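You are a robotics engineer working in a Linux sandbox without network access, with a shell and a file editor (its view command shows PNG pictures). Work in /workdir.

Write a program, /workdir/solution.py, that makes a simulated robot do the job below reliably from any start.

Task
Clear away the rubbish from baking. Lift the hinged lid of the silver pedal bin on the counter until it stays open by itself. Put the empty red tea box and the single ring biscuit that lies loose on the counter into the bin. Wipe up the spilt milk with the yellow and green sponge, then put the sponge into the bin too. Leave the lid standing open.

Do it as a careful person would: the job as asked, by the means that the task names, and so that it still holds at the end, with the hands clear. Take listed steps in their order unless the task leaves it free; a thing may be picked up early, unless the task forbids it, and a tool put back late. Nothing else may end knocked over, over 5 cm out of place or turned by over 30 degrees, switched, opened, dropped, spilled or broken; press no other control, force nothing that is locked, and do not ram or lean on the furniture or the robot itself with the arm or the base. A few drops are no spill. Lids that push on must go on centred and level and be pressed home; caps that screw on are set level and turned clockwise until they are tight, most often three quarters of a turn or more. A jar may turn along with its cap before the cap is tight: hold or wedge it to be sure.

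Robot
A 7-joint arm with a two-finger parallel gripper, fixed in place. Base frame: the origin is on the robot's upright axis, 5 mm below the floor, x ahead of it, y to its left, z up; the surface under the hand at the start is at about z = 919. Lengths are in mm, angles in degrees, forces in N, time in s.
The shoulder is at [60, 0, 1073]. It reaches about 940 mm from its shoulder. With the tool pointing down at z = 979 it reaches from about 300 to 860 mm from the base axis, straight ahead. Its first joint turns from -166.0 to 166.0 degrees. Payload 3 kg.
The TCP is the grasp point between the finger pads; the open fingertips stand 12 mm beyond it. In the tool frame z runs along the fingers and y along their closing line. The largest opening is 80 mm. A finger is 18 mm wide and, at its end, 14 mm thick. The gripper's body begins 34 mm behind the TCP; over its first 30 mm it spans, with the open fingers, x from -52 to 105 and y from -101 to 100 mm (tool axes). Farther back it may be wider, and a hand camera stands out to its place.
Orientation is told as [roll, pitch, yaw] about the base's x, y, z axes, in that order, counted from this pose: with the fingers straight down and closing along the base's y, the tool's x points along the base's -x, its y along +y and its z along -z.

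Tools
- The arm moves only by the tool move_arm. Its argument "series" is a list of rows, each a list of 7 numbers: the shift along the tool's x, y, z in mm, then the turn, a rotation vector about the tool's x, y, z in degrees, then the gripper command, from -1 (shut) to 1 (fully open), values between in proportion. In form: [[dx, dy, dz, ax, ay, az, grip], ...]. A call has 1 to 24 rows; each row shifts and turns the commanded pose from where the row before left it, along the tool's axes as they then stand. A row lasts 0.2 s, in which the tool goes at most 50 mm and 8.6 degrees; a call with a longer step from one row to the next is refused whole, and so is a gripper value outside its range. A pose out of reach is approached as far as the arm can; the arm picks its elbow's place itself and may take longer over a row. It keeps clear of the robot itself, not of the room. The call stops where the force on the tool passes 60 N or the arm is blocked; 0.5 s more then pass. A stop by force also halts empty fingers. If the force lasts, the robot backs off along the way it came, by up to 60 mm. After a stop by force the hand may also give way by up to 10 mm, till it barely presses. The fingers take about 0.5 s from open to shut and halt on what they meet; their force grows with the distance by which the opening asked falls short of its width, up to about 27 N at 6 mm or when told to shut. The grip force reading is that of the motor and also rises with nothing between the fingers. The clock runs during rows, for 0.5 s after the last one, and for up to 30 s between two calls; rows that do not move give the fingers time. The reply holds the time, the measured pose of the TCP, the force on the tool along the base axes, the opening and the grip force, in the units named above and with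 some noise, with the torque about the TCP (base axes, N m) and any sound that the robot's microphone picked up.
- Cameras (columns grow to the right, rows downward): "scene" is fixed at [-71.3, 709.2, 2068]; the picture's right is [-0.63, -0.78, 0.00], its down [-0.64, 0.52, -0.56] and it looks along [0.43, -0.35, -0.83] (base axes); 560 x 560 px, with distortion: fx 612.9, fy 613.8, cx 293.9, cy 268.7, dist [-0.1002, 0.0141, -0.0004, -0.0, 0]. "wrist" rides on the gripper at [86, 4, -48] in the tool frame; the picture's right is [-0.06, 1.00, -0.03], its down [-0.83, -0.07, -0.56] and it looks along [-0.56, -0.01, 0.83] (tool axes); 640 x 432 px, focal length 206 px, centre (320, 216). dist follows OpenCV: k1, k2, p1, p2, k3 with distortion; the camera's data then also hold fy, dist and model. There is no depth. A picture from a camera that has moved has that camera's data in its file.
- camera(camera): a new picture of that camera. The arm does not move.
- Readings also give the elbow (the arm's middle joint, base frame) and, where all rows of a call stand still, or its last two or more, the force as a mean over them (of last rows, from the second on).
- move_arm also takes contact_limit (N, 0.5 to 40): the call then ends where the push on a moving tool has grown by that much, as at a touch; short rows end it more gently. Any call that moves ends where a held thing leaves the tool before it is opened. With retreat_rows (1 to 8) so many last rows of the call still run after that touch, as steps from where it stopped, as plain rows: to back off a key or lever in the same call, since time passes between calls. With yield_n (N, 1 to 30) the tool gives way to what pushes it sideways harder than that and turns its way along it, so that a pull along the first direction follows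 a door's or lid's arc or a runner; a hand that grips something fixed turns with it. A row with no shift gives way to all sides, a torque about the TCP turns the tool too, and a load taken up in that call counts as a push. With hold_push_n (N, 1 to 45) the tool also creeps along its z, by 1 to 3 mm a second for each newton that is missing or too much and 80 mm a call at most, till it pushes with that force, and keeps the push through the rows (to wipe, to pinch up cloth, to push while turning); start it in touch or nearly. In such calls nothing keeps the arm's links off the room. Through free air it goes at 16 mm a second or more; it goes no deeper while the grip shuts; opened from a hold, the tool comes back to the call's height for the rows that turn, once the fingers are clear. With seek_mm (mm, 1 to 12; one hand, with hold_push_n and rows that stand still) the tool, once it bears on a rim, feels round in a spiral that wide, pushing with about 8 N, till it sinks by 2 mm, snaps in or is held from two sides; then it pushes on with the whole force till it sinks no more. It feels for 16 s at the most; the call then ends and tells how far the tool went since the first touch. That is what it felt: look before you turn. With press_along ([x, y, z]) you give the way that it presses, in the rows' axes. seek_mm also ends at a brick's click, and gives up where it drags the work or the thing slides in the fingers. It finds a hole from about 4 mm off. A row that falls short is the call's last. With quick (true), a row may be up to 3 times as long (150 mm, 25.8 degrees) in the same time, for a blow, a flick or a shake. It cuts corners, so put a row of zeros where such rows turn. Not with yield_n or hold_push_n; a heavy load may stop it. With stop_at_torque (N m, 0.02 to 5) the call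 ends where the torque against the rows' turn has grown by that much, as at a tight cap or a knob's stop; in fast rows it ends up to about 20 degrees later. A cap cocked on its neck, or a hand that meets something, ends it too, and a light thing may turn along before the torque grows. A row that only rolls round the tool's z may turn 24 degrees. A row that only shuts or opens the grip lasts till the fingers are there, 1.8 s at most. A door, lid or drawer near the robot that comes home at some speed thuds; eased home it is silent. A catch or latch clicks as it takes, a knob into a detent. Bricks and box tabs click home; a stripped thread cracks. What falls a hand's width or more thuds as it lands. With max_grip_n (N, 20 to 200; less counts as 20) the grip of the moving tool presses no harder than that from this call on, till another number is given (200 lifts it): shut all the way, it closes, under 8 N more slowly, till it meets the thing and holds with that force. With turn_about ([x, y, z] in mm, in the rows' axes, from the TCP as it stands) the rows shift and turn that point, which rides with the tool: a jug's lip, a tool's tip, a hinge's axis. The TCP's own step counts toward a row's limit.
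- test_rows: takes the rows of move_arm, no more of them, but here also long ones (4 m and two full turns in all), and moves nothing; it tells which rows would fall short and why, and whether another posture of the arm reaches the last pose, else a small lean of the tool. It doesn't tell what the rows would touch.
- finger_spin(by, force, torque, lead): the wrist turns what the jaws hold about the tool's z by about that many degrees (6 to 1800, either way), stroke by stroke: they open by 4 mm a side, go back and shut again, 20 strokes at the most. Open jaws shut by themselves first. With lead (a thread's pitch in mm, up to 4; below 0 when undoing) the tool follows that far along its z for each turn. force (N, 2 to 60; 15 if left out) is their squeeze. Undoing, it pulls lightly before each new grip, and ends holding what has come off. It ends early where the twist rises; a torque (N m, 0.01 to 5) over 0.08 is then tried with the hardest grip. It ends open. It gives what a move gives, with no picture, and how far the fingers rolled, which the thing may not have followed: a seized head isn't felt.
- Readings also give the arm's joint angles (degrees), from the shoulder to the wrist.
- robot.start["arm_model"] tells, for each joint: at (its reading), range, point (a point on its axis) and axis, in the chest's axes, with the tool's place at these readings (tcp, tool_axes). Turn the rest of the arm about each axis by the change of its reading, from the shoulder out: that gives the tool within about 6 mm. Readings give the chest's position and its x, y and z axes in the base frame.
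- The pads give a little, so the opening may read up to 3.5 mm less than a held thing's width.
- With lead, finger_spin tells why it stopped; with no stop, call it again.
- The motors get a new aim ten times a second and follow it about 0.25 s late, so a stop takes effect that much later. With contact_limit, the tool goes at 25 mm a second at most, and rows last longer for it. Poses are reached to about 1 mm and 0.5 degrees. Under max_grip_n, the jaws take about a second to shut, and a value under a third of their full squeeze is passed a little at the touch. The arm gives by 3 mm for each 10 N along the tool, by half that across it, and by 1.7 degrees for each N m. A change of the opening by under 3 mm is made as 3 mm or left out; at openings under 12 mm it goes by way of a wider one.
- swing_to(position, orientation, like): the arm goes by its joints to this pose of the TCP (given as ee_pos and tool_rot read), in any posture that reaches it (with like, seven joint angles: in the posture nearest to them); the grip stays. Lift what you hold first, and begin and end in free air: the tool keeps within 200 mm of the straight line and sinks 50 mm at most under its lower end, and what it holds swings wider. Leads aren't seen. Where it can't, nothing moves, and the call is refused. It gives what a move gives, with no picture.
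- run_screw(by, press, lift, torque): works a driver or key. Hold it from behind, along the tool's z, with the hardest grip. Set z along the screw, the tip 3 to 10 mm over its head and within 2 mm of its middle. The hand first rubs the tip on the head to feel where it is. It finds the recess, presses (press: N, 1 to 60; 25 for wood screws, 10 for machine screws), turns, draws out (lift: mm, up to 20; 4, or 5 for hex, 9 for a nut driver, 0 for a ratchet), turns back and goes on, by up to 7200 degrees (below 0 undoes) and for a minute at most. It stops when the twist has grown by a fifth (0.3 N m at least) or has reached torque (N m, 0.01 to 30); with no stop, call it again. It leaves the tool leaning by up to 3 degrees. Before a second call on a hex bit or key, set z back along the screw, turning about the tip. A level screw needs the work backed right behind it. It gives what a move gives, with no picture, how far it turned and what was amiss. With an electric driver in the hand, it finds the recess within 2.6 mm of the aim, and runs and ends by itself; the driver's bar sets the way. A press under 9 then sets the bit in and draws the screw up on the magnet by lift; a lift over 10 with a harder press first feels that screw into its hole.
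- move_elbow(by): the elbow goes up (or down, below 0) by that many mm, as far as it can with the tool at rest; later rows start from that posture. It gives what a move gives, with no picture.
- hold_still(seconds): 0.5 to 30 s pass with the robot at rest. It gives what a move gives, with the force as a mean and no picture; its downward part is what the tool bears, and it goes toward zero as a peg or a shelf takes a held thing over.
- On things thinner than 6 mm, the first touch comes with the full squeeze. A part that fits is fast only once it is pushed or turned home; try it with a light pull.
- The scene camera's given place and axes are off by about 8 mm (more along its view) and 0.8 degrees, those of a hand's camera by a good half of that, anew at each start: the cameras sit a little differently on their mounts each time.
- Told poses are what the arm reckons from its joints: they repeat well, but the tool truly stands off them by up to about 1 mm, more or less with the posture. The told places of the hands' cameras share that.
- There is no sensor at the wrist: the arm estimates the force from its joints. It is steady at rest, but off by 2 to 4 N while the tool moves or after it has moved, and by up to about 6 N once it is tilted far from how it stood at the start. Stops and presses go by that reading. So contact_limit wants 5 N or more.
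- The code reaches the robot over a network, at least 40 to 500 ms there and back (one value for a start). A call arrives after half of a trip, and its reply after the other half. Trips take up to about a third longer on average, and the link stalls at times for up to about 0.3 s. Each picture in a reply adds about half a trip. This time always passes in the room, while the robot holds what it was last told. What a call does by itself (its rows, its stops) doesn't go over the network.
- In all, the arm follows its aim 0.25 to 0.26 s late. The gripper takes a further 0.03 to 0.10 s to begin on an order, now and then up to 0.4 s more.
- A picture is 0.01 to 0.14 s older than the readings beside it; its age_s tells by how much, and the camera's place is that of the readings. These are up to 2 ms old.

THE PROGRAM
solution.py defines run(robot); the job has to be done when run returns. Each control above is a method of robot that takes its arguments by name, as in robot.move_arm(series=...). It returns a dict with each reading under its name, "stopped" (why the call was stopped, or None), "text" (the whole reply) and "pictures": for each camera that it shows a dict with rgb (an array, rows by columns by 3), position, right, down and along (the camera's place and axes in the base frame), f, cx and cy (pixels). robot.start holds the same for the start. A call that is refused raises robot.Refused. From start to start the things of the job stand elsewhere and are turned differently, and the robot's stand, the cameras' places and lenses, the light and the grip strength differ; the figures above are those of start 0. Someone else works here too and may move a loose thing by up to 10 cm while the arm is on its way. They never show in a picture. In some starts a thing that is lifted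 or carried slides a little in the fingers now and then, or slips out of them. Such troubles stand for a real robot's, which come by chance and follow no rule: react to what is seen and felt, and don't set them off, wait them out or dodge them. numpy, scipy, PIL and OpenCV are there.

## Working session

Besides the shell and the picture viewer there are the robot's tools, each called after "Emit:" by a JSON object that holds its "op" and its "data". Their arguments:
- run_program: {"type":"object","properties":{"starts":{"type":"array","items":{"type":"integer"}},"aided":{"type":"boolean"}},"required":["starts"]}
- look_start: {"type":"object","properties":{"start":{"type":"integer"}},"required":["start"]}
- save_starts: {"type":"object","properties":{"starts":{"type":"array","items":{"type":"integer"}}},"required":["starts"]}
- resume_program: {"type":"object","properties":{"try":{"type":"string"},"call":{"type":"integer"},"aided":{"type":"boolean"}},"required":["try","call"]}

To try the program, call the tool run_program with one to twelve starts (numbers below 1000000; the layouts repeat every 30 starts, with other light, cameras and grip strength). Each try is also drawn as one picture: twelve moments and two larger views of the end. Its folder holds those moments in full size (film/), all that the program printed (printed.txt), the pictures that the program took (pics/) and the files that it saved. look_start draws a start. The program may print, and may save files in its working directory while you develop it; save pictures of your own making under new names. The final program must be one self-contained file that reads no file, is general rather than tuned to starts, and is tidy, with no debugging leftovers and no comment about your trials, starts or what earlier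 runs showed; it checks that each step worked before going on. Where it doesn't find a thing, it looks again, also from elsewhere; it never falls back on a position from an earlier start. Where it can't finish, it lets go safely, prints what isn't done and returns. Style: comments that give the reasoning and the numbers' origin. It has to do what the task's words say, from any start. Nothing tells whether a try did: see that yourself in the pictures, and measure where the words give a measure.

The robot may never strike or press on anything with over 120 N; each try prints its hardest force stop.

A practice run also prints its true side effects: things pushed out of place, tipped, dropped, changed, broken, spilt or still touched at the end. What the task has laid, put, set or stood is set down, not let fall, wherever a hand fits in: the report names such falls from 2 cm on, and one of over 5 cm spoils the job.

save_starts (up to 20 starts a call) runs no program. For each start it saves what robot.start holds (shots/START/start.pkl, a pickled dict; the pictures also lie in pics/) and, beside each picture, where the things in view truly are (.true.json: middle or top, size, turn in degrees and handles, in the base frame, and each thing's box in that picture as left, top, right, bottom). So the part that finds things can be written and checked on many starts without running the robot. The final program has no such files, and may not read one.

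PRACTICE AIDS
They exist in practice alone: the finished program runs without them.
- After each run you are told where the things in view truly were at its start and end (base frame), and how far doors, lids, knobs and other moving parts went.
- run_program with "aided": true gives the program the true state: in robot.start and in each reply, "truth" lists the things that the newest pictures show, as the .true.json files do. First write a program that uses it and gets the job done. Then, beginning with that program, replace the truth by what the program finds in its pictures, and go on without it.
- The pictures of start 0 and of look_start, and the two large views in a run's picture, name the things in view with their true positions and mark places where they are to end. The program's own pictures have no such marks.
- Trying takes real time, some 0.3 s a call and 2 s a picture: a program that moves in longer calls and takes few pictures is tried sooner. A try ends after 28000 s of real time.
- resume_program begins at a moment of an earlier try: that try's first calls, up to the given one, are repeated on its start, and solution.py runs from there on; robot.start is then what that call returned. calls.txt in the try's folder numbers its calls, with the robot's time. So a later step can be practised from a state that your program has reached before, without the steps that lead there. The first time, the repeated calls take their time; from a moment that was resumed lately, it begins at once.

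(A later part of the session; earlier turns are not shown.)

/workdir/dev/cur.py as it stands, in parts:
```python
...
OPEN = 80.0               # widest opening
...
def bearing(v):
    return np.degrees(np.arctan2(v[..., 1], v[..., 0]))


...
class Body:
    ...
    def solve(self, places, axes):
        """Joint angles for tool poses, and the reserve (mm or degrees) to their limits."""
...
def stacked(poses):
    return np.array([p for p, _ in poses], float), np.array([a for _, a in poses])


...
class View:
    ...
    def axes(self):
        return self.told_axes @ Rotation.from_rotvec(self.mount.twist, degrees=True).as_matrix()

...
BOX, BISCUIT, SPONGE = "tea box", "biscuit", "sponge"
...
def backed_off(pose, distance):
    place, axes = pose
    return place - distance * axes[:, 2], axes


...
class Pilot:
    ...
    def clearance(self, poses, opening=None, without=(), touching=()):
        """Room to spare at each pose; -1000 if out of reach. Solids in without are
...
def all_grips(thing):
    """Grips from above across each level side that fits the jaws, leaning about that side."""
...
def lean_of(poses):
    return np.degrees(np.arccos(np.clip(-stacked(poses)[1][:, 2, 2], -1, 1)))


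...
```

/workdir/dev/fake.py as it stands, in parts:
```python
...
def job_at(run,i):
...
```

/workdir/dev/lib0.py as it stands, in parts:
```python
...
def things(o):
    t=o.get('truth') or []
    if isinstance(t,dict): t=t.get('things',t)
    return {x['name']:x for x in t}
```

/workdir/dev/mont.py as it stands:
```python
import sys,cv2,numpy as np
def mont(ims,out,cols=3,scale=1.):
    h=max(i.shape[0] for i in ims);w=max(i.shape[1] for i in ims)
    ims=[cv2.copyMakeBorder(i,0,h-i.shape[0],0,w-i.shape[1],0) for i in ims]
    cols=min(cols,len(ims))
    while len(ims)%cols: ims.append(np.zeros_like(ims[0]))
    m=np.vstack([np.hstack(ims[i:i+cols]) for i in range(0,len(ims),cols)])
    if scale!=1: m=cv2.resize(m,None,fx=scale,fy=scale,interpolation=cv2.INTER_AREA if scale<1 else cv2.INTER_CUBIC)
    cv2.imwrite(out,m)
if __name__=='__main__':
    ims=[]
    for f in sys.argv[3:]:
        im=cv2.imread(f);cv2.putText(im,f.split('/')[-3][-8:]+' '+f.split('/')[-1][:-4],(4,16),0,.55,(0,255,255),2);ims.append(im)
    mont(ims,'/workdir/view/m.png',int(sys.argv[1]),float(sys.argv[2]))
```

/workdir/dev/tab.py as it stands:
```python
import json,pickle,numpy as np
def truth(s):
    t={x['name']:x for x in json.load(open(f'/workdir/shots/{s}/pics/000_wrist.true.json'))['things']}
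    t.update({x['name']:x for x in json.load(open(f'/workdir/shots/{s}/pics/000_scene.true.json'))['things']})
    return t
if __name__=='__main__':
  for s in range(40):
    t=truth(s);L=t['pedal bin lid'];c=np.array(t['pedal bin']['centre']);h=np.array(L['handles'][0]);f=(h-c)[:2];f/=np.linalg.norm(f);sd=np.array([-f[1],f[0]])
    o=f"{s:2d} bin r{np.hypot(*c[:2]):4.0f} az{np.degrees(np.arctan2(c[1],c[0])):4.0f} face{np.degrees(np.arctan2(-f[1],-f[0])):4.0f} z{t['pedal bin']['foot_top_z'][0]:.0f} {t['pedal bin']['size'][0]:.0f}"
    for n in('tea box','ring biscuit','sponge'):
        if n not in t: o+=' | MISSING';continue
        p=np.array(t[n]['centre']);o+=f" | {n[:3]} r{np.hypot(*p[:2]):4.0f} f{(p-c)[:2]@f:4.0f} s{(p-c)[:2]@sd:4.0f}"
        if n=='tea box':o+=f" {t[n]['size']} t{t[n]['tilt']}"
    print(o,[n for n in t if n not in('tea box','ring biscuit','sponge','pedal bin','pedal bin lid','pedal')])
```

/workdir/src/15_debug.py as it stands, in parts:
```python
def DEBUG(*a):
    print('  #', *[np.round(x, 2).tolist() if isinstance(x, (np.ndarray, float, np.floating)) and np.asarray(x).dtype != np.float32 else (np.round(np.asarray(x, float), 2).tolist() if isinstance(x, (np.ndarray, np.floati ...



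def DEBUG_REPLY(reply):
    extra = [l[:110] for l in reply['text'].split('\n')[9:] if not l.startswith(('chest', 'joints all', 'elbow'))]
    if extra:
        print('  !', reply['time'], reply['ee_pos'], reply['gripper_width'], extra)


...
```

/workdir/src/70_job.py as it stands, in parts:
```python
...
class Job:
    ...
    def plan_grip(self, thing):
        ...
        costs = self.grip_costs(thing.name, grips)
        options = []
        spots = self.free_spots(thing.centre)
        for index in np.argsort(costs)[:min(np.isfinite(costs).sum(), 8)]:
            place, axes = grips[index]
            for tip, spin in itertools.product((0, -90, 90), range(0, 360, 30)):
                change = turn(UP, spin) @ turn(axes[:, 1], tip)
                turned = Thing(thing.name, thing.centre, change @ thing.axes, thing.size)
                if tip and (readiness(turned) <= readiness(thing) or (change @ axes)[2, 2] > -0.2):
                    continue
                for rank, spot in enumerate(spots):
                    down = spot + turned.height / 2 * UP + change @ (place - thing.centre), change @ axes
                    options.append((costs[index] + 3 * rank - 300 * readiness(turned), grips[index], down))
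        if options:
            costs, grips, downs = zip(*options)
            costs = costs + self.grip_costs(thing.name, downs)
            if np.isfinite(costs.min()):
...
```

```bash
cd /workdir && sed -n 250,480p src/70_job.py; cat dev/fake.py dev/ld.py dev/t11.py
```

```text
            aimed_at = grip
            grip, down = self.plan_grip(thing)
            if np.linalg.norm(grip[0] - aimed_at[0]) < 15 and np.linalg.norm(turn_between(grip[1], aimed_at[1])) < 20:
                break
        else:
            raise Trouble("it is seen somewhere else each time")
        above = backed_off(grip, STAND_OFF)
        arm.move([above], step=20)
        if arm.follow([grip], step=5, contact_limit=6):
            arm.jaws(SPONGE_SQUEEZED if name == SPONGE else 0)
            side = int(np.argmax(np.abs(grip[1][:, 1] @ thing.axes)))
            DEBUG('gripped', name, arm.width, arm.reply['grasp_force'], thing.size[side])
            if name == SPONGE or abs(arm.width - thing.size[side]) < 11:
                pilot.load = room.things.pop(name).held_from(arm.pose)
                arm.move([raised(grip, 15), above], step=15)
                DEBUG_LOOK(pilot)
                return down
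        arm.jaws(OPEN)
        arm.move([above], step=20)
        raise Trouble("the fingers did not close round it")

    def let_go(self):
        """Open the jaws, and note where the load then is."""
        load, self.pilot.load = self.pilot.load, None
        if load is not None:
            self.room.things[load.name] = load.seen_from(self.arm.pose)
        self.arm.jaws(OPEN)

    def set_down(self, down):
        """Lower the load until the counter is felt, let go and back away."""
        self.pilot.travel(raised(down, 35))
        self.arm.follow([raised(down, 10)], step=5, contact_limit=6)
        self.arm.follow([raised(down, -8)], step=1.5, contact_limit=5)
        DEBUG('down', self.arm.place - down[0])
        self.let_go()
        self.arm.move([backed_off(self.arm.pose, STAND_OFF)], step=20)

    def take(self, name):
        """Get a thing into its final grip; False if it turns out to be in the bin."""
        for _ in range(5):
            self.find(name)
            if name in self.binned:
                return False
            down = self.pick_up(name)
            if down is None:
                return True
            self.set_down(down)
        raise Trouble("it does not come to lie so that it can be taken")

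    # ---- into the bin

    def landing(self):
        """Where the next thing is to lie: on the highest of what is in the bin."""
        tops = [platform(thing) for name, thing in self.room.things.items() if name in self.binned]
        return max(tops + [self.room.bin.foot + BIN_FLOOR * UP], key=lambda top: top[2])

    def release_pose(self):
        """The pose in the bin that brings the load closest over its landing."""
        pilot, load, bin_, landing = self.pilot, self.pilot.load, self.room.bin, self.landing()
        azimuth = bearing(bin_.foot - self.shoulder)

        def poses(rows):
            tilts = Rotation.from_rotvec(np.c_[rows[:, 4:], 0 * rows[:, 0]], degrees=True).as_matrix()
            return list(zip(rows[:, :3], tilts @ turn(UP, rows[:, 3]) @ DOWN))

        def score(rows):
            places, axes = stacked(poses(rows))
            middles = places + axes @ load.centre
            gap = middles[:, 2] - load.height / 2 - landing[2] - 2
            spare = pilot.clearance(poses(rows), opening=OPEN, touching=self.binned)
            return -(gap ** 2 / np.where(gap > 0, 20, 0.5) + (flat_distance(middles, landing) / 2) ** 2
                     + np.sum((rows[:, 4:] / 1.5) ** 2, axis=1) + 30 * np.maximum(5 - spare, 0)
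                     + ((rows[:, 3] - azimuth - 30) / 50) ** 2)
        # A box that is let go aslant would topple.
        tilt = 0 if load.name == BOX else 3
        row, _ = max((climb(score, [*(bin_.foot + 12 * heading(yaw) + 220 * UP), yaw, 0, 0],
                            [4, 4, 6, 10, tilt, tilt], 4) for yaw in azimuth + np.arange(-90, 181, 45)),
                     key=lambda fit: fit[1])
        DEBUG('release', row - [*bin_.foot, azimuth, 0, 0], 'landing', landing - bin_.foot, _)
        return poses(row[None])[0]

    def way_in(self, release):
        """Stations from beside the bin, over its rim, to just inside its mouth.

        That high up the arm is too short to hold the hand upright: it comes in
        with the fingers leaning outward and rights them as it sinks.
        """
        bin_, (place, axes) = self.room.bin, release
        azimuth = bearing(bin_.foot - self.shoulder)
        over = place * FLAT + (bin_.foot[2] + BIN_RIM) * UP
        hang = self.pilot.load.centre[2] + self.pilot.load.height / 2
        options = []
        for lean, extra, short, last_lean, aside in itertools.product(
                (0, 15, 30, 45, 60), (30, 55), (0, 0.6), (0, 10, 20), (-45, 0)):
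            cos, sin, _ = heading(float(lean))
            slanted, nearly_upright = turn(heading(azimuth - 90), np.array([lean, min(lean, last_lean)])) @ axes
            high = over + (hang * cos + 30 * sin + extra) * UP - short * hang * sin * heading(azimuth)
            stations = [(high - 190 * heading(azimuth - aside), slanted), (high, slanted),
                        (over + 30 * UP, nearly_upright), (over - 45 * UP, axes)]
            options.append((lean / 5 + extra / 10 + last_lean / 5 + aside / 10, stations))
        costs, ways = zip(*options)
        outer = self.pilot.least_clearance([way[:1] + straight(way[0], way[1:3], 20) for way in ways])
        inner = self.pilot.least_clearance([straight(way[2], way[3:], 15) for way in ways], touching=self.binned)
        costs = costs + tightness(outer, 8, 25) + tightness(inner, 2, 6)
        if np.isinf(costs.min()):
            raise Trouble("no way into the bin is in reach")
        DEBUG('way in', costs.min(), outer[np.argmin(costs)], inner[np.argmin(costs)], lean_of(ways[np.argmin(costs)]))
        return ways[np.argmin(costs)]

    def put_in_bin(self):
        """Lower the load into the bin, let go, and see where it has come to lie."""
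        pilot, arm, name = self.pilot, self.arm, self.pilot.load.name
        release = self.release_pose()
        beside, high, mouth, inside = self.way_in(release)
        pilot.travel(beside)
        DEBUG_LOOK(pilot)
        arm.move([high], step=25)
        arm.move([mouth], step=20)
        DEBUG_LOOK(pilot)
        arm.follow([inside, release], step=5, contact_limit=6)
        if arm.place[2] > release[0][2] + 25:
            arm.move([inside, mouth, high, beside][int(arm.place[2] > inside[0][2]):], step=15)
            raise Trouble("the hand met something on its way into the bin")
        DEBUG_LOOK(pilot)
        self.let_go()
        self.binned.add(name)
        arm.move([raised(release, 70)], step=15)
        views = [pilot.look()]
        arm.move([inside, mouth], step=15)
        views.append(pilot.look())
        arm.move([high, beside], step=30)
        if not self.find_in_bin(name, views):
            del self.room.things[name]

    def throw_away(self, name):
        if self.pilot.load is not None or self.take(name):
            self.put_in_bin()

    # ---- the milk

    def strokes(self):
        """Poses to and fro over the milk, along the sponge's length, in lanes half its width apart."""
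        load = self.pilot.load
        level = self.mount.counter + load.centre[2] + load.height / 2
        options = []
        for yaw, beyond in itertools.product(range(0, 360, 15), (20, 5, -10, -25)):
            along, across, _ = (self.milk @ turn(UP, yaw)).T
            ends = (along.min() + along.max()) / 2 + np.array([-1, 1]) * max(np.ptp(along) / 2 + beyond, 25)
            spread = max(np.ptp(across) - 24, 0)
            lanes = (across.min() + across.max()) / 2 + np.linspace(-0.5, 0.5, int(spread / 30) + 2) * spread
            way = [(turn(UP, yaw) @ [end, lane, level], attitude(yaw))
                   for number, lane in enumerate(lanes) for end in ends[::(-1) ** number]]
            options.append((4 * len(lanes) - beyond, way))
        costs, ways = zip(*options)
        spare = self.pilot.least_clearance([straight(raised(way[0], 60), way + [raised(way[-1], 40)], 30)
                                            for way in ways], without=["counter"])
        costs = costs + tightness(spare, 8, 30) + self.pilot.effort([way[0] for way in ways])
        if np.isinf(costs.min()):
            raise Trouble("there is no room for the hand over the milk")
        DEBUG('strokes', costs.min(), spare[np.argmin(costs)], len(ways[np.argmin(costs)]))
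        return ways[np.argmin(costs)]

    def wipe(self):
        pilot, arm = self.pilot, self.arm
        if self.milk is None:
            raise Trouble("no milk is seen")
        if not self.take(SPONGE):
            raise Trouble("the sponge has fallen into the bin")
        for _ in range(4):
            first, *rest = self.strokes()
            pilot.travel(raised(first, 40))
            arm.follow([raised(first, -3)], step=3, contact_limit=5)
            DEBUG('touch', arm.place - first[0], arm.reply['wrist_force'])
            wiped = arm.follow(rest, step=12, hold_push_n=5)
            DEBUG('wiped', arm.place - rest[-1][0], arm.reply['wrist_force'], arm.width)
            arm.move([raised(arm.pose, 40)], step=15)
            middle = self.milk.mean(axis=0)
            views = [self.of_counter(pilot.look_at(middle, yaw, slant, 260)) for yaw, slant in ((40, 20), (0, -10), (-30, 25))]
            left = find_traces(views, self.room.counter, self.milk)
            if wiped and left is None:
                return
            self.milk = self.milk if left is None else left
        raise Trouble("some milk is still seen")

    # ---- after trouble

    def recover(self, trouble):
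        """Leave the hand empty and open; what it still holds is set down on the counter."""
        load = self.pilot.load
        if load is None or isinstance(trouble, Slipped):
            self.let_go()
            if load is not None:
                fallen = self.room.things[load.name]
                drop = fallen.centre[2] - fallen.height / 2 - self.mount.counter
                self.room.things[load.name] = Thing(load.name, fallen.centre - drop * UP, fallen.axes, fallen.size)
            return
        raise trouble

    def attempt(self, step, tries=4):
        """Run a step until it works; gives its last trouble if it never does."""
        for _ in range(tries):
            try:
                return step()
            except Trouble as trouble:
                print(f"  trouble: {trouble}")
                last = trouble
                self.recover(trouble)
        return last


def run(robot):
    job = Job(robot)
    steps = [("look round", job.survey),
             ("open the lid", job.open_lid),
             ("put the tea box into the bin", lambda: job.throw_away(BOX)),
             ("put the biscuit into the bin", lambda: job.throw_away(BISCUIT)),
             ("wipe up the milk", job.wipe),
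             ("put the sponge into the bin", lambda: job.throw_away(SPONGE)),
             ("leave the lid open", job.open_lid)]
    for title, step in steps:
        trouble = job.attempt(step)
        print(f"NOT DONE: {title}: {trouble}" if trouble else f"done: {title}")
        DEBUG('time', job.arm.reply['time'], time.process_time())
        if trouble:
            return
from ld import *
from tab import truth
class FakeRobot:
    def __init__(s,n): s.start=pickle.load(open(f'/workdir/shots/{n}/start.pkl','rb'))
def job_of(n):
    J=Job(FakeRobot(n));T=truth(n);t=T['pedal bin'];J.mount.counter=z0=t['foot_top_z'][0]
    L=T['pedal bin lid'];J.room.bin=Bin(np.array([*t['centre'][:2],z0]),float(bearing(np.array(L['pivot'])-L['handles'][0])))
    b=T['tea box'];J.room.things[BOX]=Thing(BOX,np.array(b['centre']),turn(UP,b['yaw']),np.array(b['size']))
    b=T['ring biscuit'];J.room.things[BISCUIT]=Thing(BISCUIT,np.array([*b['centre'][:2],z0+8.]),np.eye(3),np.array([48,48,16.]))
    b=T['sponge'];J.room.things[SPONGE]=Thing(SPONGE,np.array([*b['centre'][:2],z0+16.]),np.eye(3),np.array([90,60,32.]))
    return J
def job_at(run,i):
    n=int(run.split('start')[1]);J=Job(FakeRobot(n%30));P=raw(run,i);m=J.mount;m.shift,m.twist,m.counter,m.white=P['mount']
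    J.room.bin=bin_of(P);J.room.things={k:thing(v) for k,v in P['things'].items()}
    V=[J.past_bin(view(raw(run,k),m)) for k in range(1,11)];J.views=V
    J.room.counter=Counter(V,J.shoulder+350*heading(15.))
    for l in open(glob.glob(f'/workdir/runs/{run}')[0]+'/printed.txt'):
        if '# bowl' in l: J.room.bowl=np.array(eval(l[l.index('['):l.index(']')+1]))
    J.milk=find_milk([J.of_counter(v) for v in V],J.room,J.shoulder)
    a=J.arm;a.place,a.axes=a.pose=P['tcp'],P['R'];a.width=P['width'];J.pilot.load=P['load'] and thing(P['load']);J.sizes={k:v.size for k,v in J.room.things.items()}
    cur.TRUTH.update(P['truth'])
    return J,P
import pickle,glob,time,sys
import cur
from cur import *
from mont import mont
np.set_printoptions(suppress=True,precision=1,linewidth=200)
SH=np.array([60,0,1073.])
def raw(run,i): return pickle.load(open(glob.glob(f'/workdir/runs/{run}')[0]+f'/v{i:03d}.pkl','rb'))
def mount_of(P):
    M=Mount();M.shift,M.twist,M.counter,M.white=P['mount'];return M
def thing(d): return Thing(d['name'],d['centre'],d['axes'],d['size'])
def view(P,M=None):
    v=View(P,M or mount_of(P),(P['tcp'],P['R']),P['width'])
    if P['load']: v.hide(thing(P['load']).seen_from(v.pose).corners(8))
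    return v
def bin_of(P):
    b=Bin(P['bin']['foot'],P['bin']['facing']);b.lid=P['bin']['lid'];return b
def bgr(P,label=''):
    im=P['rgb'][...,::-1].astype(np.uint8).copy();cv2.putText(im,str(label),(4,22),0,.8,(0,255,255),2);return im
if __name__=='__main__':
    ims=[]
    for a in sys.argv[3:]:
        r,ii=a.split(':')
        for part in ii.split(','):
            lo,_,hi=part.partition('-')
            for i in range(int(lo),int(hi or lo)+1): ims.append(bgr(raw(r,i),f"{r.split('start')[-1]}:{i}"))
    mont(ims,'/workdir/view/m.png',int(sys.argv[1]),float(sys.argv[2]))
from fake import *
J,P=job_at('021_start0',14);t=J.room.things[BOX]
J.spot(BOX,[view(P)],t.centre,150)
G=all_grips(t);c=J.grip_costs(BOX,G);print(c,lean_of(G));print(J.free_spots(t.centre))
for k in np.argsort(c)[:4]:
  place,axes=G[k]
  for tip in(-90,90):
    ch=turn(axes[:,1],tip);print(k,tip,(ch@axes)[2,2],readiness(Thing(BOX,t.centre,ch@t.axes,t.size)))
```

View /workdir/start0/pics/000_scene.png

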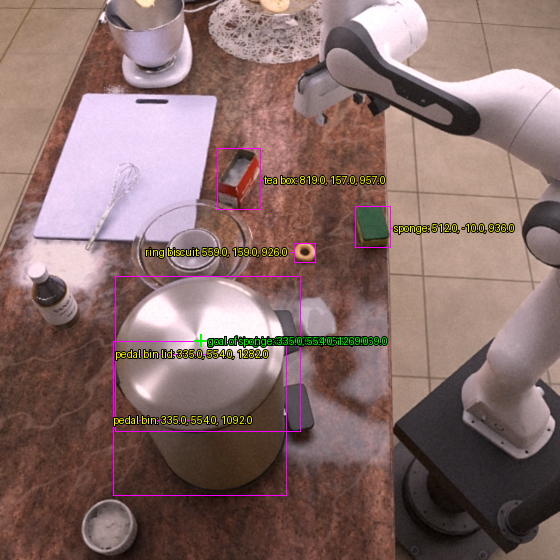

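```bash
cd /workdir && ls runs | tr '\n' ' '; ls runs/021_start0 runs/017*; grep -rl "fell\|fall" runs/*/*.txt | head; cd dev && python3 t11.py 2>&1 | tail -20
```

```text
003_start0 004_start0 005_start0 006_start0 007_start0 008_start0 009_start0 010_start0 010_start1 010_start10 010_start11 010_start2 010_start3 010_start4 010_start5 010_start6 010_start7 010_start8 010_start9 011_start0 012_start0 013_start0 014_start0 015_start0 016_start0 017_start0 018_start0 019_start0 020_start0 021_start0 runs/017_start0:
calls.txt
film
film.png
pics
printed.txt
solution.py

runs/021_start0:
calls.txt
film
film.png
pics
printed.txt
solution.py
v001.pkl
v002.pkl
v003.pkl
v004.pkl
v005.pkl
v006.pkl
v007.pkl
v008.pkl
v009.pkl
v010.pkl
v011.pkl
v012.pkl
v013.pkl
v014.pkl
v015.pkl
v016.pkl
v017.pkl
v018.pkl
v019.pkl
v020.pkl
  # milk [412.16, 249.28, 918.99] 6956.25 0.91 -0.43 0.01
  # tea box [818.11, 156.19, 119.5, 134.67, 65.17, 79.67] 0.69 0.2 [0.69, 0.0, 0.0, 0.0]
  # ERR tea box [-0.89, -0.81, 1.83] [4.67, 4.17, 3.67] 2 0
[ inf  inf  inf  inf  inf  inf  inf  inf  inf  inf 19.8  inf  inf  inf  inf  inf  inf  inf  inf  inf] [ 0. 15. 30. 45. 60.  0. 15. 30. 45. 60.  0. 15. 30. 45. 60.  0. 15. 30. 45. 60.]
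[array([689.9,  60. , 919. ]), array([689.9, -30. , 919. ]), array([749.9, -90. , 919. ]), array([ 779.9, -180. ,  919. ]), array([779.9,   0. , 919. ]), array([ -0.1, 630. , 919. ])]
10 -90 -1.1102230246251565e-16 2
10 90 -1.1102230246251565e-16 2
0 -90 -1.1102230246251565e-16 2
0 90 -1.1102230246251565e-16 2
2 -90 0.4999999999999999 2
2 90 -0.5000000000000001 2
1 -90 0.25881904510252063 2
1 90 -0.25881904510252085 2
```

```bash
cd /workdir/dev && cat > t11.py <<'E'
from fake import *
J,P=job_at('021_start0',14);t=J.room.things[BOX]
print(J.room.bowl,t.centre,t.size,bearing(t.axes[:,0]))
G=all_grips(t);p=J.pilot
for g,l in zip(G,lean_of(G)):
    w=[backed_off(g,d) for d in (0,35,75)]
    q,res=p.body.solve(*stacked(w))
    print(g[0].round(),round(l),round(float(bearing(g[1][:,0]))),res.round(),p.clearance(w,opening=OPEN,without=[BOX,'counter']).round(),p.clearance(w,opening=OPEN,without=[BOX,'counter','bowl']).round(),p.clearance([g],without=[BOX],touching=['counter']).round())
E
python3 t11.py 2>&1 | tail -21
```

```text
[674.5 376.6 130.2] [814.1 156.7 958.8] [133.7  63.2  79.7] 119.5
[790. 199. 975.] 0 120 [35. 29. 20.] [-11.  24.  64.] [139. 161. 189.] [-11.]
[790. 199. 975.] 15 120 [25. 26. 26.] [-37.  -3.  36.] [132. 150. 177.] [-37.]
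[790. 199. 975.] 30 120 [14. 14. 15.] [-45. -34.   1.] [124. 137. 160.] [-45.]
[790. 199. 975.] 45 120 [3. 4. 5.] [-42. -67. -39.] [115. 124. 136.] [-42.]
[790. 199. 975.] 60 120 [-5. -5. -4.] [-1000. -1000. -1000.] [-1000. -1000. -1000.] [-1000.]
[838. 114. 975.] 0 120 [ 6.  0. -9.] [   69.    78. -1000.] [  157.   153. -1000.] [69.]
[838. 114. 975.] 15 120 [-15. -25. -38.] [-1000. -1000. -1000.] [-1000. -1000. -1000.] [-1000.]
[838. 114. 975.] 30 120 [-38. -51. -67.] [-1000. -1000. -1000.] [-1000. -1000. -1000.] [-1000.]
[838. 114. 975.] 45 120 [-59. -75. -95.] [-1000. -1000. -1000.] [-1000. -1000. -1000.] [-1000.]
[838. 114. 975.] 60 120 [ -79.  -97. -119.] [-1000. -1000. -1000.] [-1000. -1000. -1000.] [-1000.]
[790. 199. 975.] 0 -60 [36. 29. 20.] [23. 45. 73.] [139. 161. 189.] [23.]
[790. 199. 975.] 15 -60 [48. 44. 37.] [ 3. 20. 54.] [132. 150. 177.] [3.]
[790. 199. 975.] 30 -60 [49. 51. 48.] [-12.  -2.  32.] [124. 137. 160.] [-12.]
[790. 199. 975.] 45 -60 [48. 50. 52.] [-20. -26.   2.] [115. 124. 136.] [-20.]
[790. 199. 975.] 60 -60 [46. 47. 48.] [-36. -54. -34.] [105. 111. 111.] [-36.]
[838. 114. 975.] 0 -60 [ 6.  0. -9.] [  117.   126. -1000.] [  157.   153. -1000.] [89.]
[838. 114. 975.] 15 -60 [-15. -25. -38.] [-1000. -1000. -1000.] [-1000. -1000. -1000.] [-1000.]
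[838. 114. 975.] 30 -60 [-38. -51. -67.] [-1000. -1000. -1000.] [-1000. -1000. -1000.] [-1000.]
[838. 114. 975.] 45 -60 [-59. -75. -95.] [-1000. -1000. -1000.] [-1000. -1000. -1000.] [-1000.]
[838. 114. 975.] 60 -60 [ -79.  -97. -119.] [-1000. -1000. -1000.] [-1000. -1000. -1000.] [-1000.]
```

```bash
cd /workdir && sed -i 's/(change @ axes)\[2, 2\] > -0.2)/(change @ axes)[2, 2] > 0.01)/' src/70_job.py && cat build.sh && ./build.sh
```

```text
#!/bin/sh
cd /workdir; cat src/*.py > solution.py; cp solution.py dev/cur.py; python3 -c "import solution"
```

Emit:
{"op": "run_program", "data": {"starts": [0], "aided": true}}

```text
start 0: the program ran to its end; ended at 330 s after 147 calls; force stops 0; side effects: none; picture: runs/022_start0/film.png
truly, at the start (base frame, mm): pedal bin lid middle [335.0, 554.0, 1282.0], turned to -0.0 degrees (shut 0.0, open 94.0); ring biscuit middle [559.0, 159.0, 926.0], turned 114.0 degrees; pedal bin middle [335.0, 554.0, 1092.0], turned -27.0 degrees; tea box middle [819.0, 157.0, 957.0], turned 119.0 degrees; sponge middle [512.0, -10.0, 936.0]
truly, at the end (base frame, mm): pedal bin lid middle [398.0, 679.0, 1394.0], turned to 90.0 degrees (shut 0.0, open 94.0); pedal bin middle [335.0, 554.0, 1092.0], turned -27.0 degrees; tea box middle [342.0, 562.0, 1008.0], turned -11.0 degrees; sponge middle [334.0, 550.0, 1102.0]
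truly, parts that move: pedal bin lid turns from 0 (shut) to 94 (open) degrees: -0 at the start, -0 to 90 on the way, 90 at the end; pedal turns from 0 (shut) to 6 (open) degrees: -0 at the start, -0 to -0 on the way, -0 at the end
sponge 26.8 14.7 62.75
  # view 35 246.6 [-6.8, -12.1, 5.5, 141.2, 1.4, 51.1, 28.4] load off [0.1, -0.5, -1.0] None 29.6 11.9
  # strokes 0.07 28.93 8
  ! 253.9 [370.0, 181.2, 937.2] 26.8 ['stopped in row 15: the force on the tool changed by as much as was asked; the commanded pose now lies on the r']
  # touch [-0.31, 0.15, -1.3] [-0.2, -1.1, 1.9]
  # wiped [1.61, 0.81, -2.0] [0.6, -0.7, 3.2] 26.8
  # view 36 270.4 [27.0, -22.9, 6.7, 135.7, 4.3, 65.7, -43.9] load off [0.2, -0.9, -1.2] None 26.8 13.7
  # view 37 273.9 [26.1, 14.5, 10.2, 94.1, -2.3, 99.4, 1.2] load off [0.2, -0.5, -1.5] None 26.8 14.2
  # view 38 277.9 [25.5, -29.4, 10.8, 142.3, 2.4, 60.6, 28.9] load off [-0.7, -0.6, -1.7] None 26.8 13.9
  # traces 275.0 -0.43 0.67
  # strokes -8.47 56.42 4
  ! 284.0 [429.7, 182.1, 937.1] 26.8 ['stopped in row 15: the force on the tool changed by as much as was asked; the commanded pose now lies on the r']
  # touch [0.16, 0.17, -1.4] [0.3, -0.2, 2.3]
  # wiped [1.06, -0.33, -1.9] [2.1, 0.9, 3.0] 26.8
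  # view 39 290.6 [27.5, -21.5, -3.4, 134.5, 0.0, 65.8, -40.0] load off [0.5, 0.0, -2.4] None 26.8 14.1
  # view 40 294.2 [26.2, 15.1, -2.0, 92.7, -0.1, 99.9, -0.9] load off [-0.6, -0.1, -1.2] None 26.8 14.1
  # view 41 298.2 [25.7, -27.6, 1.1, 141.3, -3.7, 60.4, 34.0] load off [0.2, -0.3, -2.1] None 26.8 14.3
  # traces 0.0 -0.43 0.79
done: wipe up the milk
  # time 298.2 40.99
  # release [-1.67, -2.75, 198.25, 45.0, -0.38, 0.38] landing [-2.5, -3.5, 176.15] -0.38
  # way in -1.5 27.57 8.18 [0.53, 0.53, 0.53, 0.53]
  # view 42 305.9 [45.8, -7.3, 2.0, 90.4, 0.4, 97.5, -60.7] load off [0.6, -0.6, -1.0] None 26.8 14.0
  # view 43 309.1 [54.7, 15.9, 11.6, 64.3, -2.9, 100.6, -43.0] load off [-0.3, -0.1, -1.7] None 26.8 14.4
  # view 44 317.7 [57.6, 10.3, 6.6, 98.2, -1.3, 72.0, -44.2] load off [0.2, -0.0, -1.1] None 26.8 14.5
  # view 45 320.9 [57.2, 10.0, 7.2, 88.5, -1.4, 81.9, -44.2]
  # view 46 323.6 [57.2, 16.1, 8.3, 63.6, -1.8, 101.1, -43.9]
  # sponge [333.4, 547.19, -73.0, 92.0, 62.42, 30.67] 0.84 0.71 [0.84, 0.27, 0.1, 0.29]
  # ERR sponge [-0.6, -2.81, 8.64]  2 None
done: put the sponge into the bin
  # time 326.0 43.02
  # view 47 329.6 [47.5, -23.8, 9.8, 89.2, 6.1, 94.3, -4.7]
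  # mouth 21.67 122.33
  # lid 88.0 0.43 [0.08, 0.12, 0.25, 0.35, 0.4, 0.4, 0.27]
  # bin [335.02, 554.25] 0.6 0.23
  # ERR bin [0.02, 0.25, 0.16] 0.6
  # mouth 21.67 122.33
  # lid 88.0 0.47 [0.07, 0.12, 0.26, 0.35, 0.44, 0.42, 0.32]
done: leave the lid open
  # time 329.6 43.23
```

View /workdir/runs/022_start0/film.png

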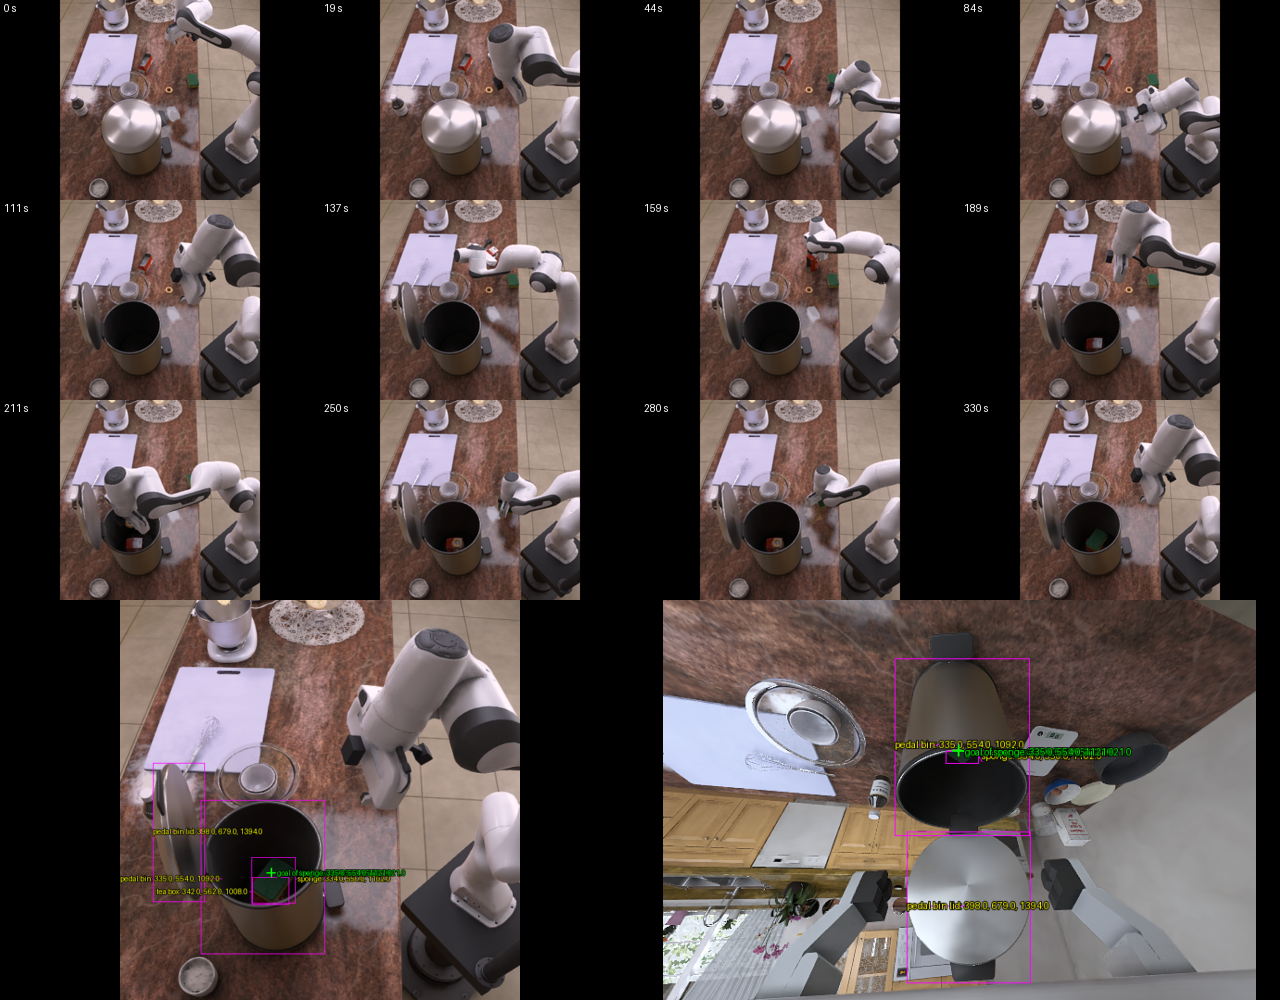

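```bash
cd /workdir && sed -n '/done: open the lid/,/view 35/p' runs/022_start0/printed.txt | cut -c1-170; cd dev; python3 ld.py 5 0.5 022_start0:13-33,36,39,44-46
```

```text
done: open the lid
  # time 110.8 30.29
  # view 13 115.3 [11.5, 25.4, 0.1, 65.2, 0.0, 80.6, -0.3]
  # tea box [818.13, 157.46, 121.0, 135.67, 58.67, 75.5] 0.61 0.21 [0.61, 0.4, 0.4, 0.32]
  # ERR tea box [-0.87, 0.46, -0.09] [5.67, -2.33, -0.5] 2 0
  # plan -503.68 [0.0, 90.0] [690.14, 46.25, 1036.83]
  # view 14 120.2 [6.8, 44.9, 15.1, 56.5, -11.1, 79.8, -101.5]
  # tea box [735.21, 211.87, 121.0, 135.0, 61.0, 74.67] 0.55 0.12 [0.55, 0.37, 0.35, 0.41]
  # ERR tea box [-2.79, 1.87, -0.51] [5.0, 0.0, -1.33] 2 0
  # plan -577.17 [30.0, 60.0] [689.67, 43.33, 1036.16]
  # view 15 122.9 [-8.1, 52.7, 24.1, 48.0, 8.8, 93.6, -112.2]
  # tea box [736.01, 215.98, 120.0, 139.67, 55.67, 77.17] 0.73 0.21 [0.73, 0.35, 0.31, 0.0]
  # ERR tea box [-1.99, 5.98, 0.74] [9.67, -5.33, 1.17] 2 0
  # plan -575.96 [30.0, 60.0] [689.9, 44.58, 1040.83]
  # gripped tea box 60.0 15.9 55.67
  # view 16 132.2 [-7.2, 52.4, 22.3, 47.9, 10.5, 93.6, -111.6] load off [10.9, -1.1, 2.7] 9 60.0 15.8
  # down [0.5, -0.08, -8.13]
  # view 17 149.1 [7.1, 16.1, -5.8, 75.5, 1.6, 91.8, -1.1]
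  # tea box [687.39, 13.14, -90.39, 131.33, 56.83, 76.83] 0.62 0.2 [0.44, 0.39, 0.33, 0.62]
  # ERR tea box [-2.61, 2.14, 0.83] [1.33, -4.17, 0.83] 0 90
  # view 18 153.3 [-0.9, 12.5, 1.1, 95.1, -0.1, 72.4, -89.6]
  # tea box [688.25, 12.45, 269.5, 132.0, 57.0, 78.17] 0.68 0.28 [0.46, 0.34, 0.38, 0.68]
  # ERR tea box [-1.75, 1.45, 1.16] [2.0, -4.0, 2.17] 0 90
  # gripped tea box 60.0 15.5 57.0
  # view 19 162.8 [-1.1, 12.4, 1.3, 95.1, -0.4, 72.3, -89.1] load off [2.0, -0.1, 1.1] 90 60.0 15.5
  # release [-1.63, -1.17, 199.0, -13.75, 0.0, 0.0] landing [0.0, 0.0, 24.0] -138.28
  # way in 1.5 28.14 7.95 [15.0, 15.0, 0.0, 0.0]
  # view 20 167.5 [21.1, -10.0, 20.9, 79.6, 9.0, 95.8, -5.8] load off [0.8, 1.0, 2.3] 75 60.0 15.6
  # view 21 171.9 [38.3, 17.9, 34.1, 64.4, -10.1, 100.7, 19.3] load off [0.9, 0.5, 3.6] 90 60.0 15.6
  # view 22 180.4 [33.8, 12.4, 32.9, 98.0, -7.1, 71.8, 18.5] load off [1.0, 0.0, 2.7] 90 60.0 14.7
  # view 23 183.4 [34.0, 11.4, 33.2, 88.6, -5.9, 81.7, 17.7]
  # view 24 186.1 [38.6, 17.9, 33.6, 64.3, -9.9, 100.6, 19.2]
  # tea box [341.64, 561.73, -130.0, 136.0, 56.83, 78.33] 0.59 0.15 [0.25, 0.39, 0.25, 0.59]
  # ERR tea box [-0.36, -0.27, 3.16] [6.0, -4.17, 2.33] 0 90
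done: put the tea box into the bin
  # time 189.3 36.35
  # view 25 193.2 [8.2, -5.4, 8.5, 103.2, 0.9, 85.1, -1.1]
  # ring [560.4, 158.0, 24.0] [1.28, 0.0, 0.0, 0.0]
  # ERR biscuit [1.4, -1.0, 1.32] [-10.0, -10.0, -0.68] 2 0
  # view 26 195.5 [9.0, 0.2, 8.5, 128.0, 0.0, 51.5, -12.4]
  # ring [558.9, 158.0, 24.75] [1.37, 0.16, 0.0, 0.02]
  # ERR biscuit [-0.1, -1.0, 1.57] [-8.5, -8.5, -0.17] 2 0
  # gripped biscuit 47.6 16.4 49.5
  # view 27 204.6 [9.0, -0.1, 8.6, 128.4, 0.0, 51.7, -12.2] load off [-1.1, -1.1, 1.8] 0 47.6 15.6
  # release [0.33, -0.25, 192.25, 33.75, -1.12, 3.0] landing [-0.31, -0.9, 160.0] -17.38
  # way in -1.5 26.35 9.96 [3.2, 3.2, 3.2, 3.2]
  # view 28 208.2 [23.8, -5.8, 21.8, 88.6, 3.7, 99.9, -51.7] load off [-0.8, -1.5, 2.4] 3 47.6 16.3
  # view 29 211.4 [40.5, 20.8, 31.9, 59.3, -8.7, 104.6, -28.6] load off [-0.9, -0.4, 2.0] 3 47.6 16.1
  # view 30 220.4 [35.2, 14.4, 31.1, 95.6, -5.3, 74.7, -30.1] load off [-1.0, -1.4, 1.7] 3 47.6 16.4
  # view 31 223.4 [35.6, 13.7, 31.6, 86.3, -4.9, 84.0, -30.2]
  # view 32 226.1 [40.7, 21.3, 32.0, 58.6, -8.9, 105.2, -28.4]
  # ring [331.9, 550.12, 23.75] [1.21, -0.18, -0.21, -0.23]
  # ERR biscuit [-0.1, -2.88, 7.23] [-10.5, -10.5, -0.85] 2 0
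done: put the biscuit into the bin
  # time 228.5 37.57
  # view 33 232.6 [-3.7, -18.4, 1.5, 116.5, 0.8, 84.5, -0.7]
  # sponge [511.93, -9.16, 147.5, 91.75, 63.08, 30.83] 1.02 0.77 [1.02, 0.35, 0.3, 0.35]
  # ERR sponge [-0.07, 0.84, -1.42]  2 None
  # view 34 235.7 [-7.1, -12.0, 5.8, 141.1, 1.3, 50.9, 30.1]
  # sponge [511.75, -9.95, 149.5, 92.88, 62.75, 31.0] 0.84 0.68 [0.84, 0.39, 0.25, 0.34]
  # ERR sponge [-0.25, 0.05, -1.34]  2 None
  # gripped sponge 26.8 14.7 62.75
  # view 35 246.6 [-6.8, -12.1, 5.5, 141.2, 1.4, 51.1, 28.4] load off [0.1, -0.5, -1.0] None 29.6 11.9
```

View /workdir/view/m.png

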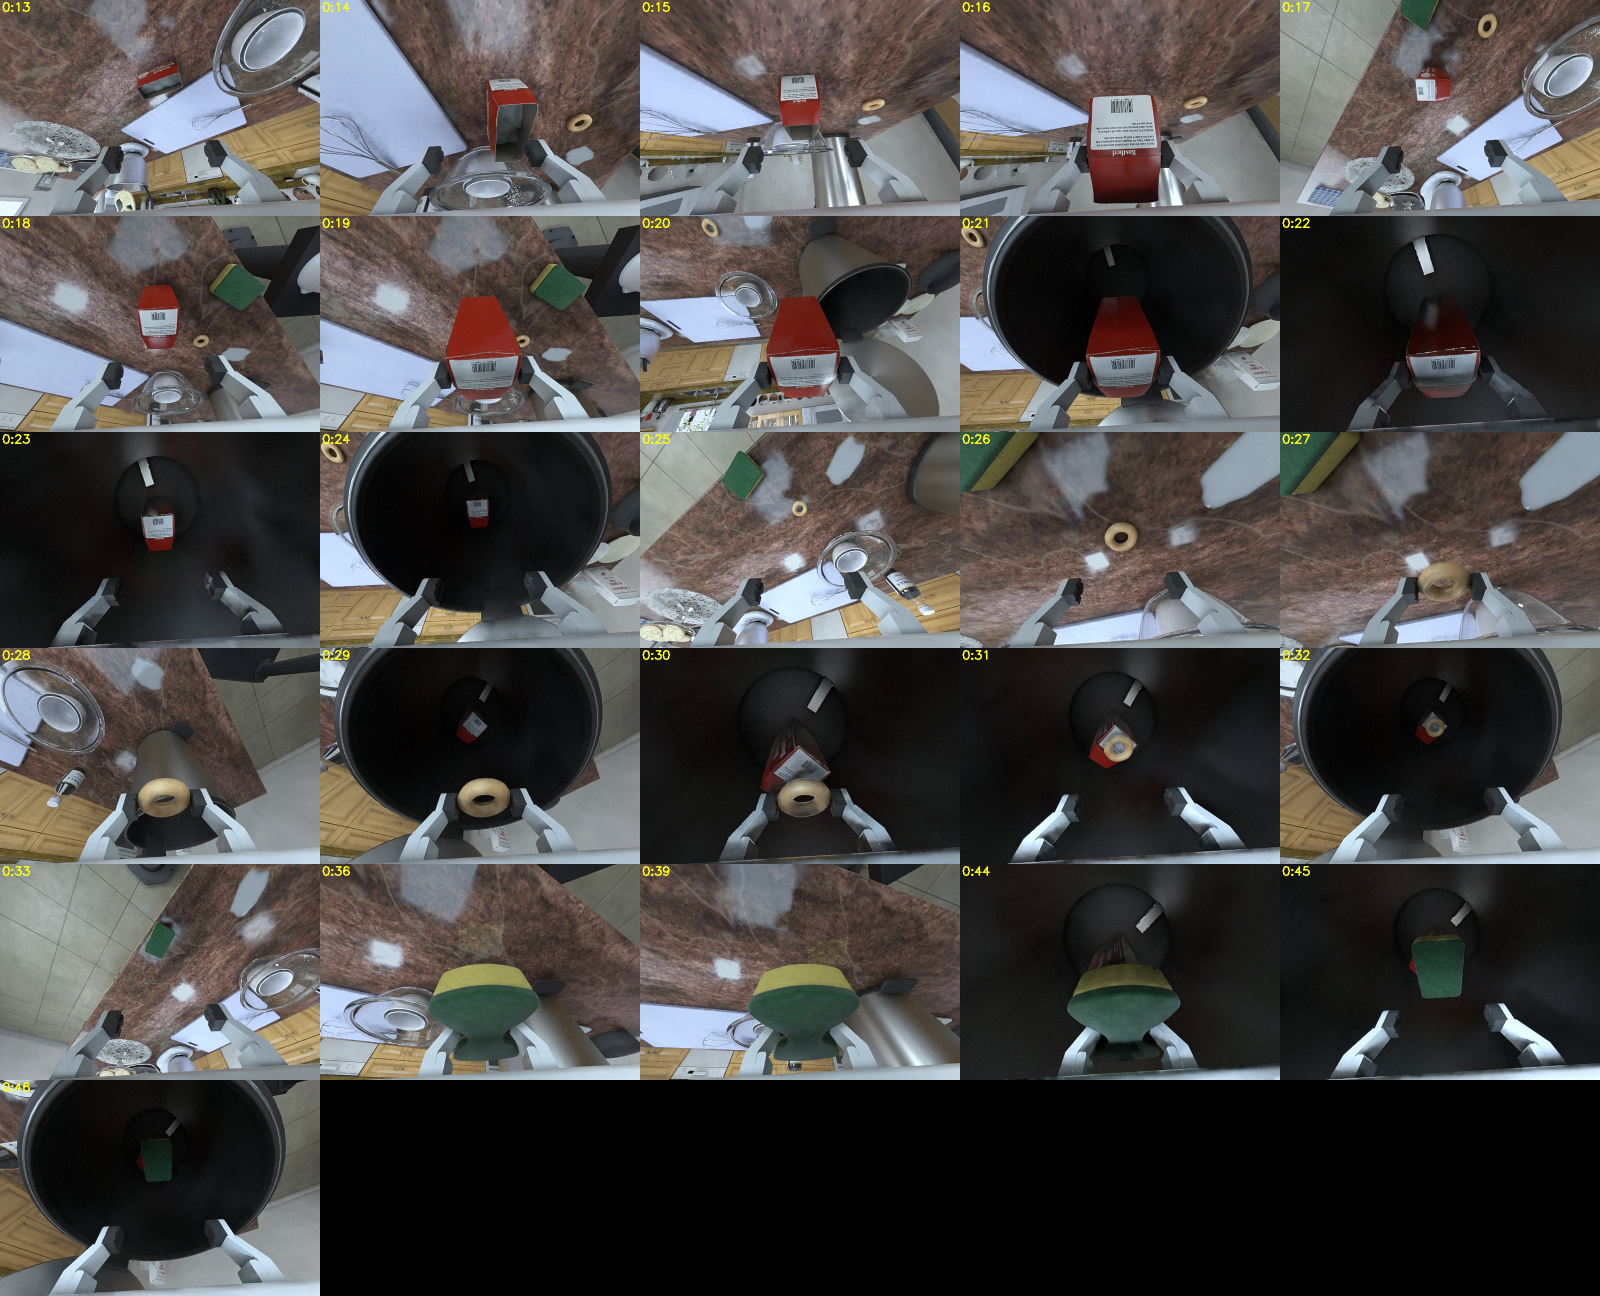

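```bash
cd /workdir && python3 - <<'E'
s=open('src/15_debug.py').read()
s=s.replace("\ndef DEBUG(*a):\n    print('  #',","\nimport builtins\ndef LOG(*a):\n    if __name__ == 'cur':\n        builtins.print(*a)\n    else:\n        with open('log.txt', 'a') as f:\n            builtins.print(*a, file=f)\n\n\ndef print(*a):\n    LOG(*a)\n    if __name__ != 'cur' and not a[0].startswith('done'):\n        builtins.print(*a)\n\n\ndef DEBUG(*a):\n    LOG('  #',")
s=s.replace("print('  !',","LOG('  !',")
open('src/15_debug.py','w').write(s)
E
./build.sh
```

```text
(no output)
```

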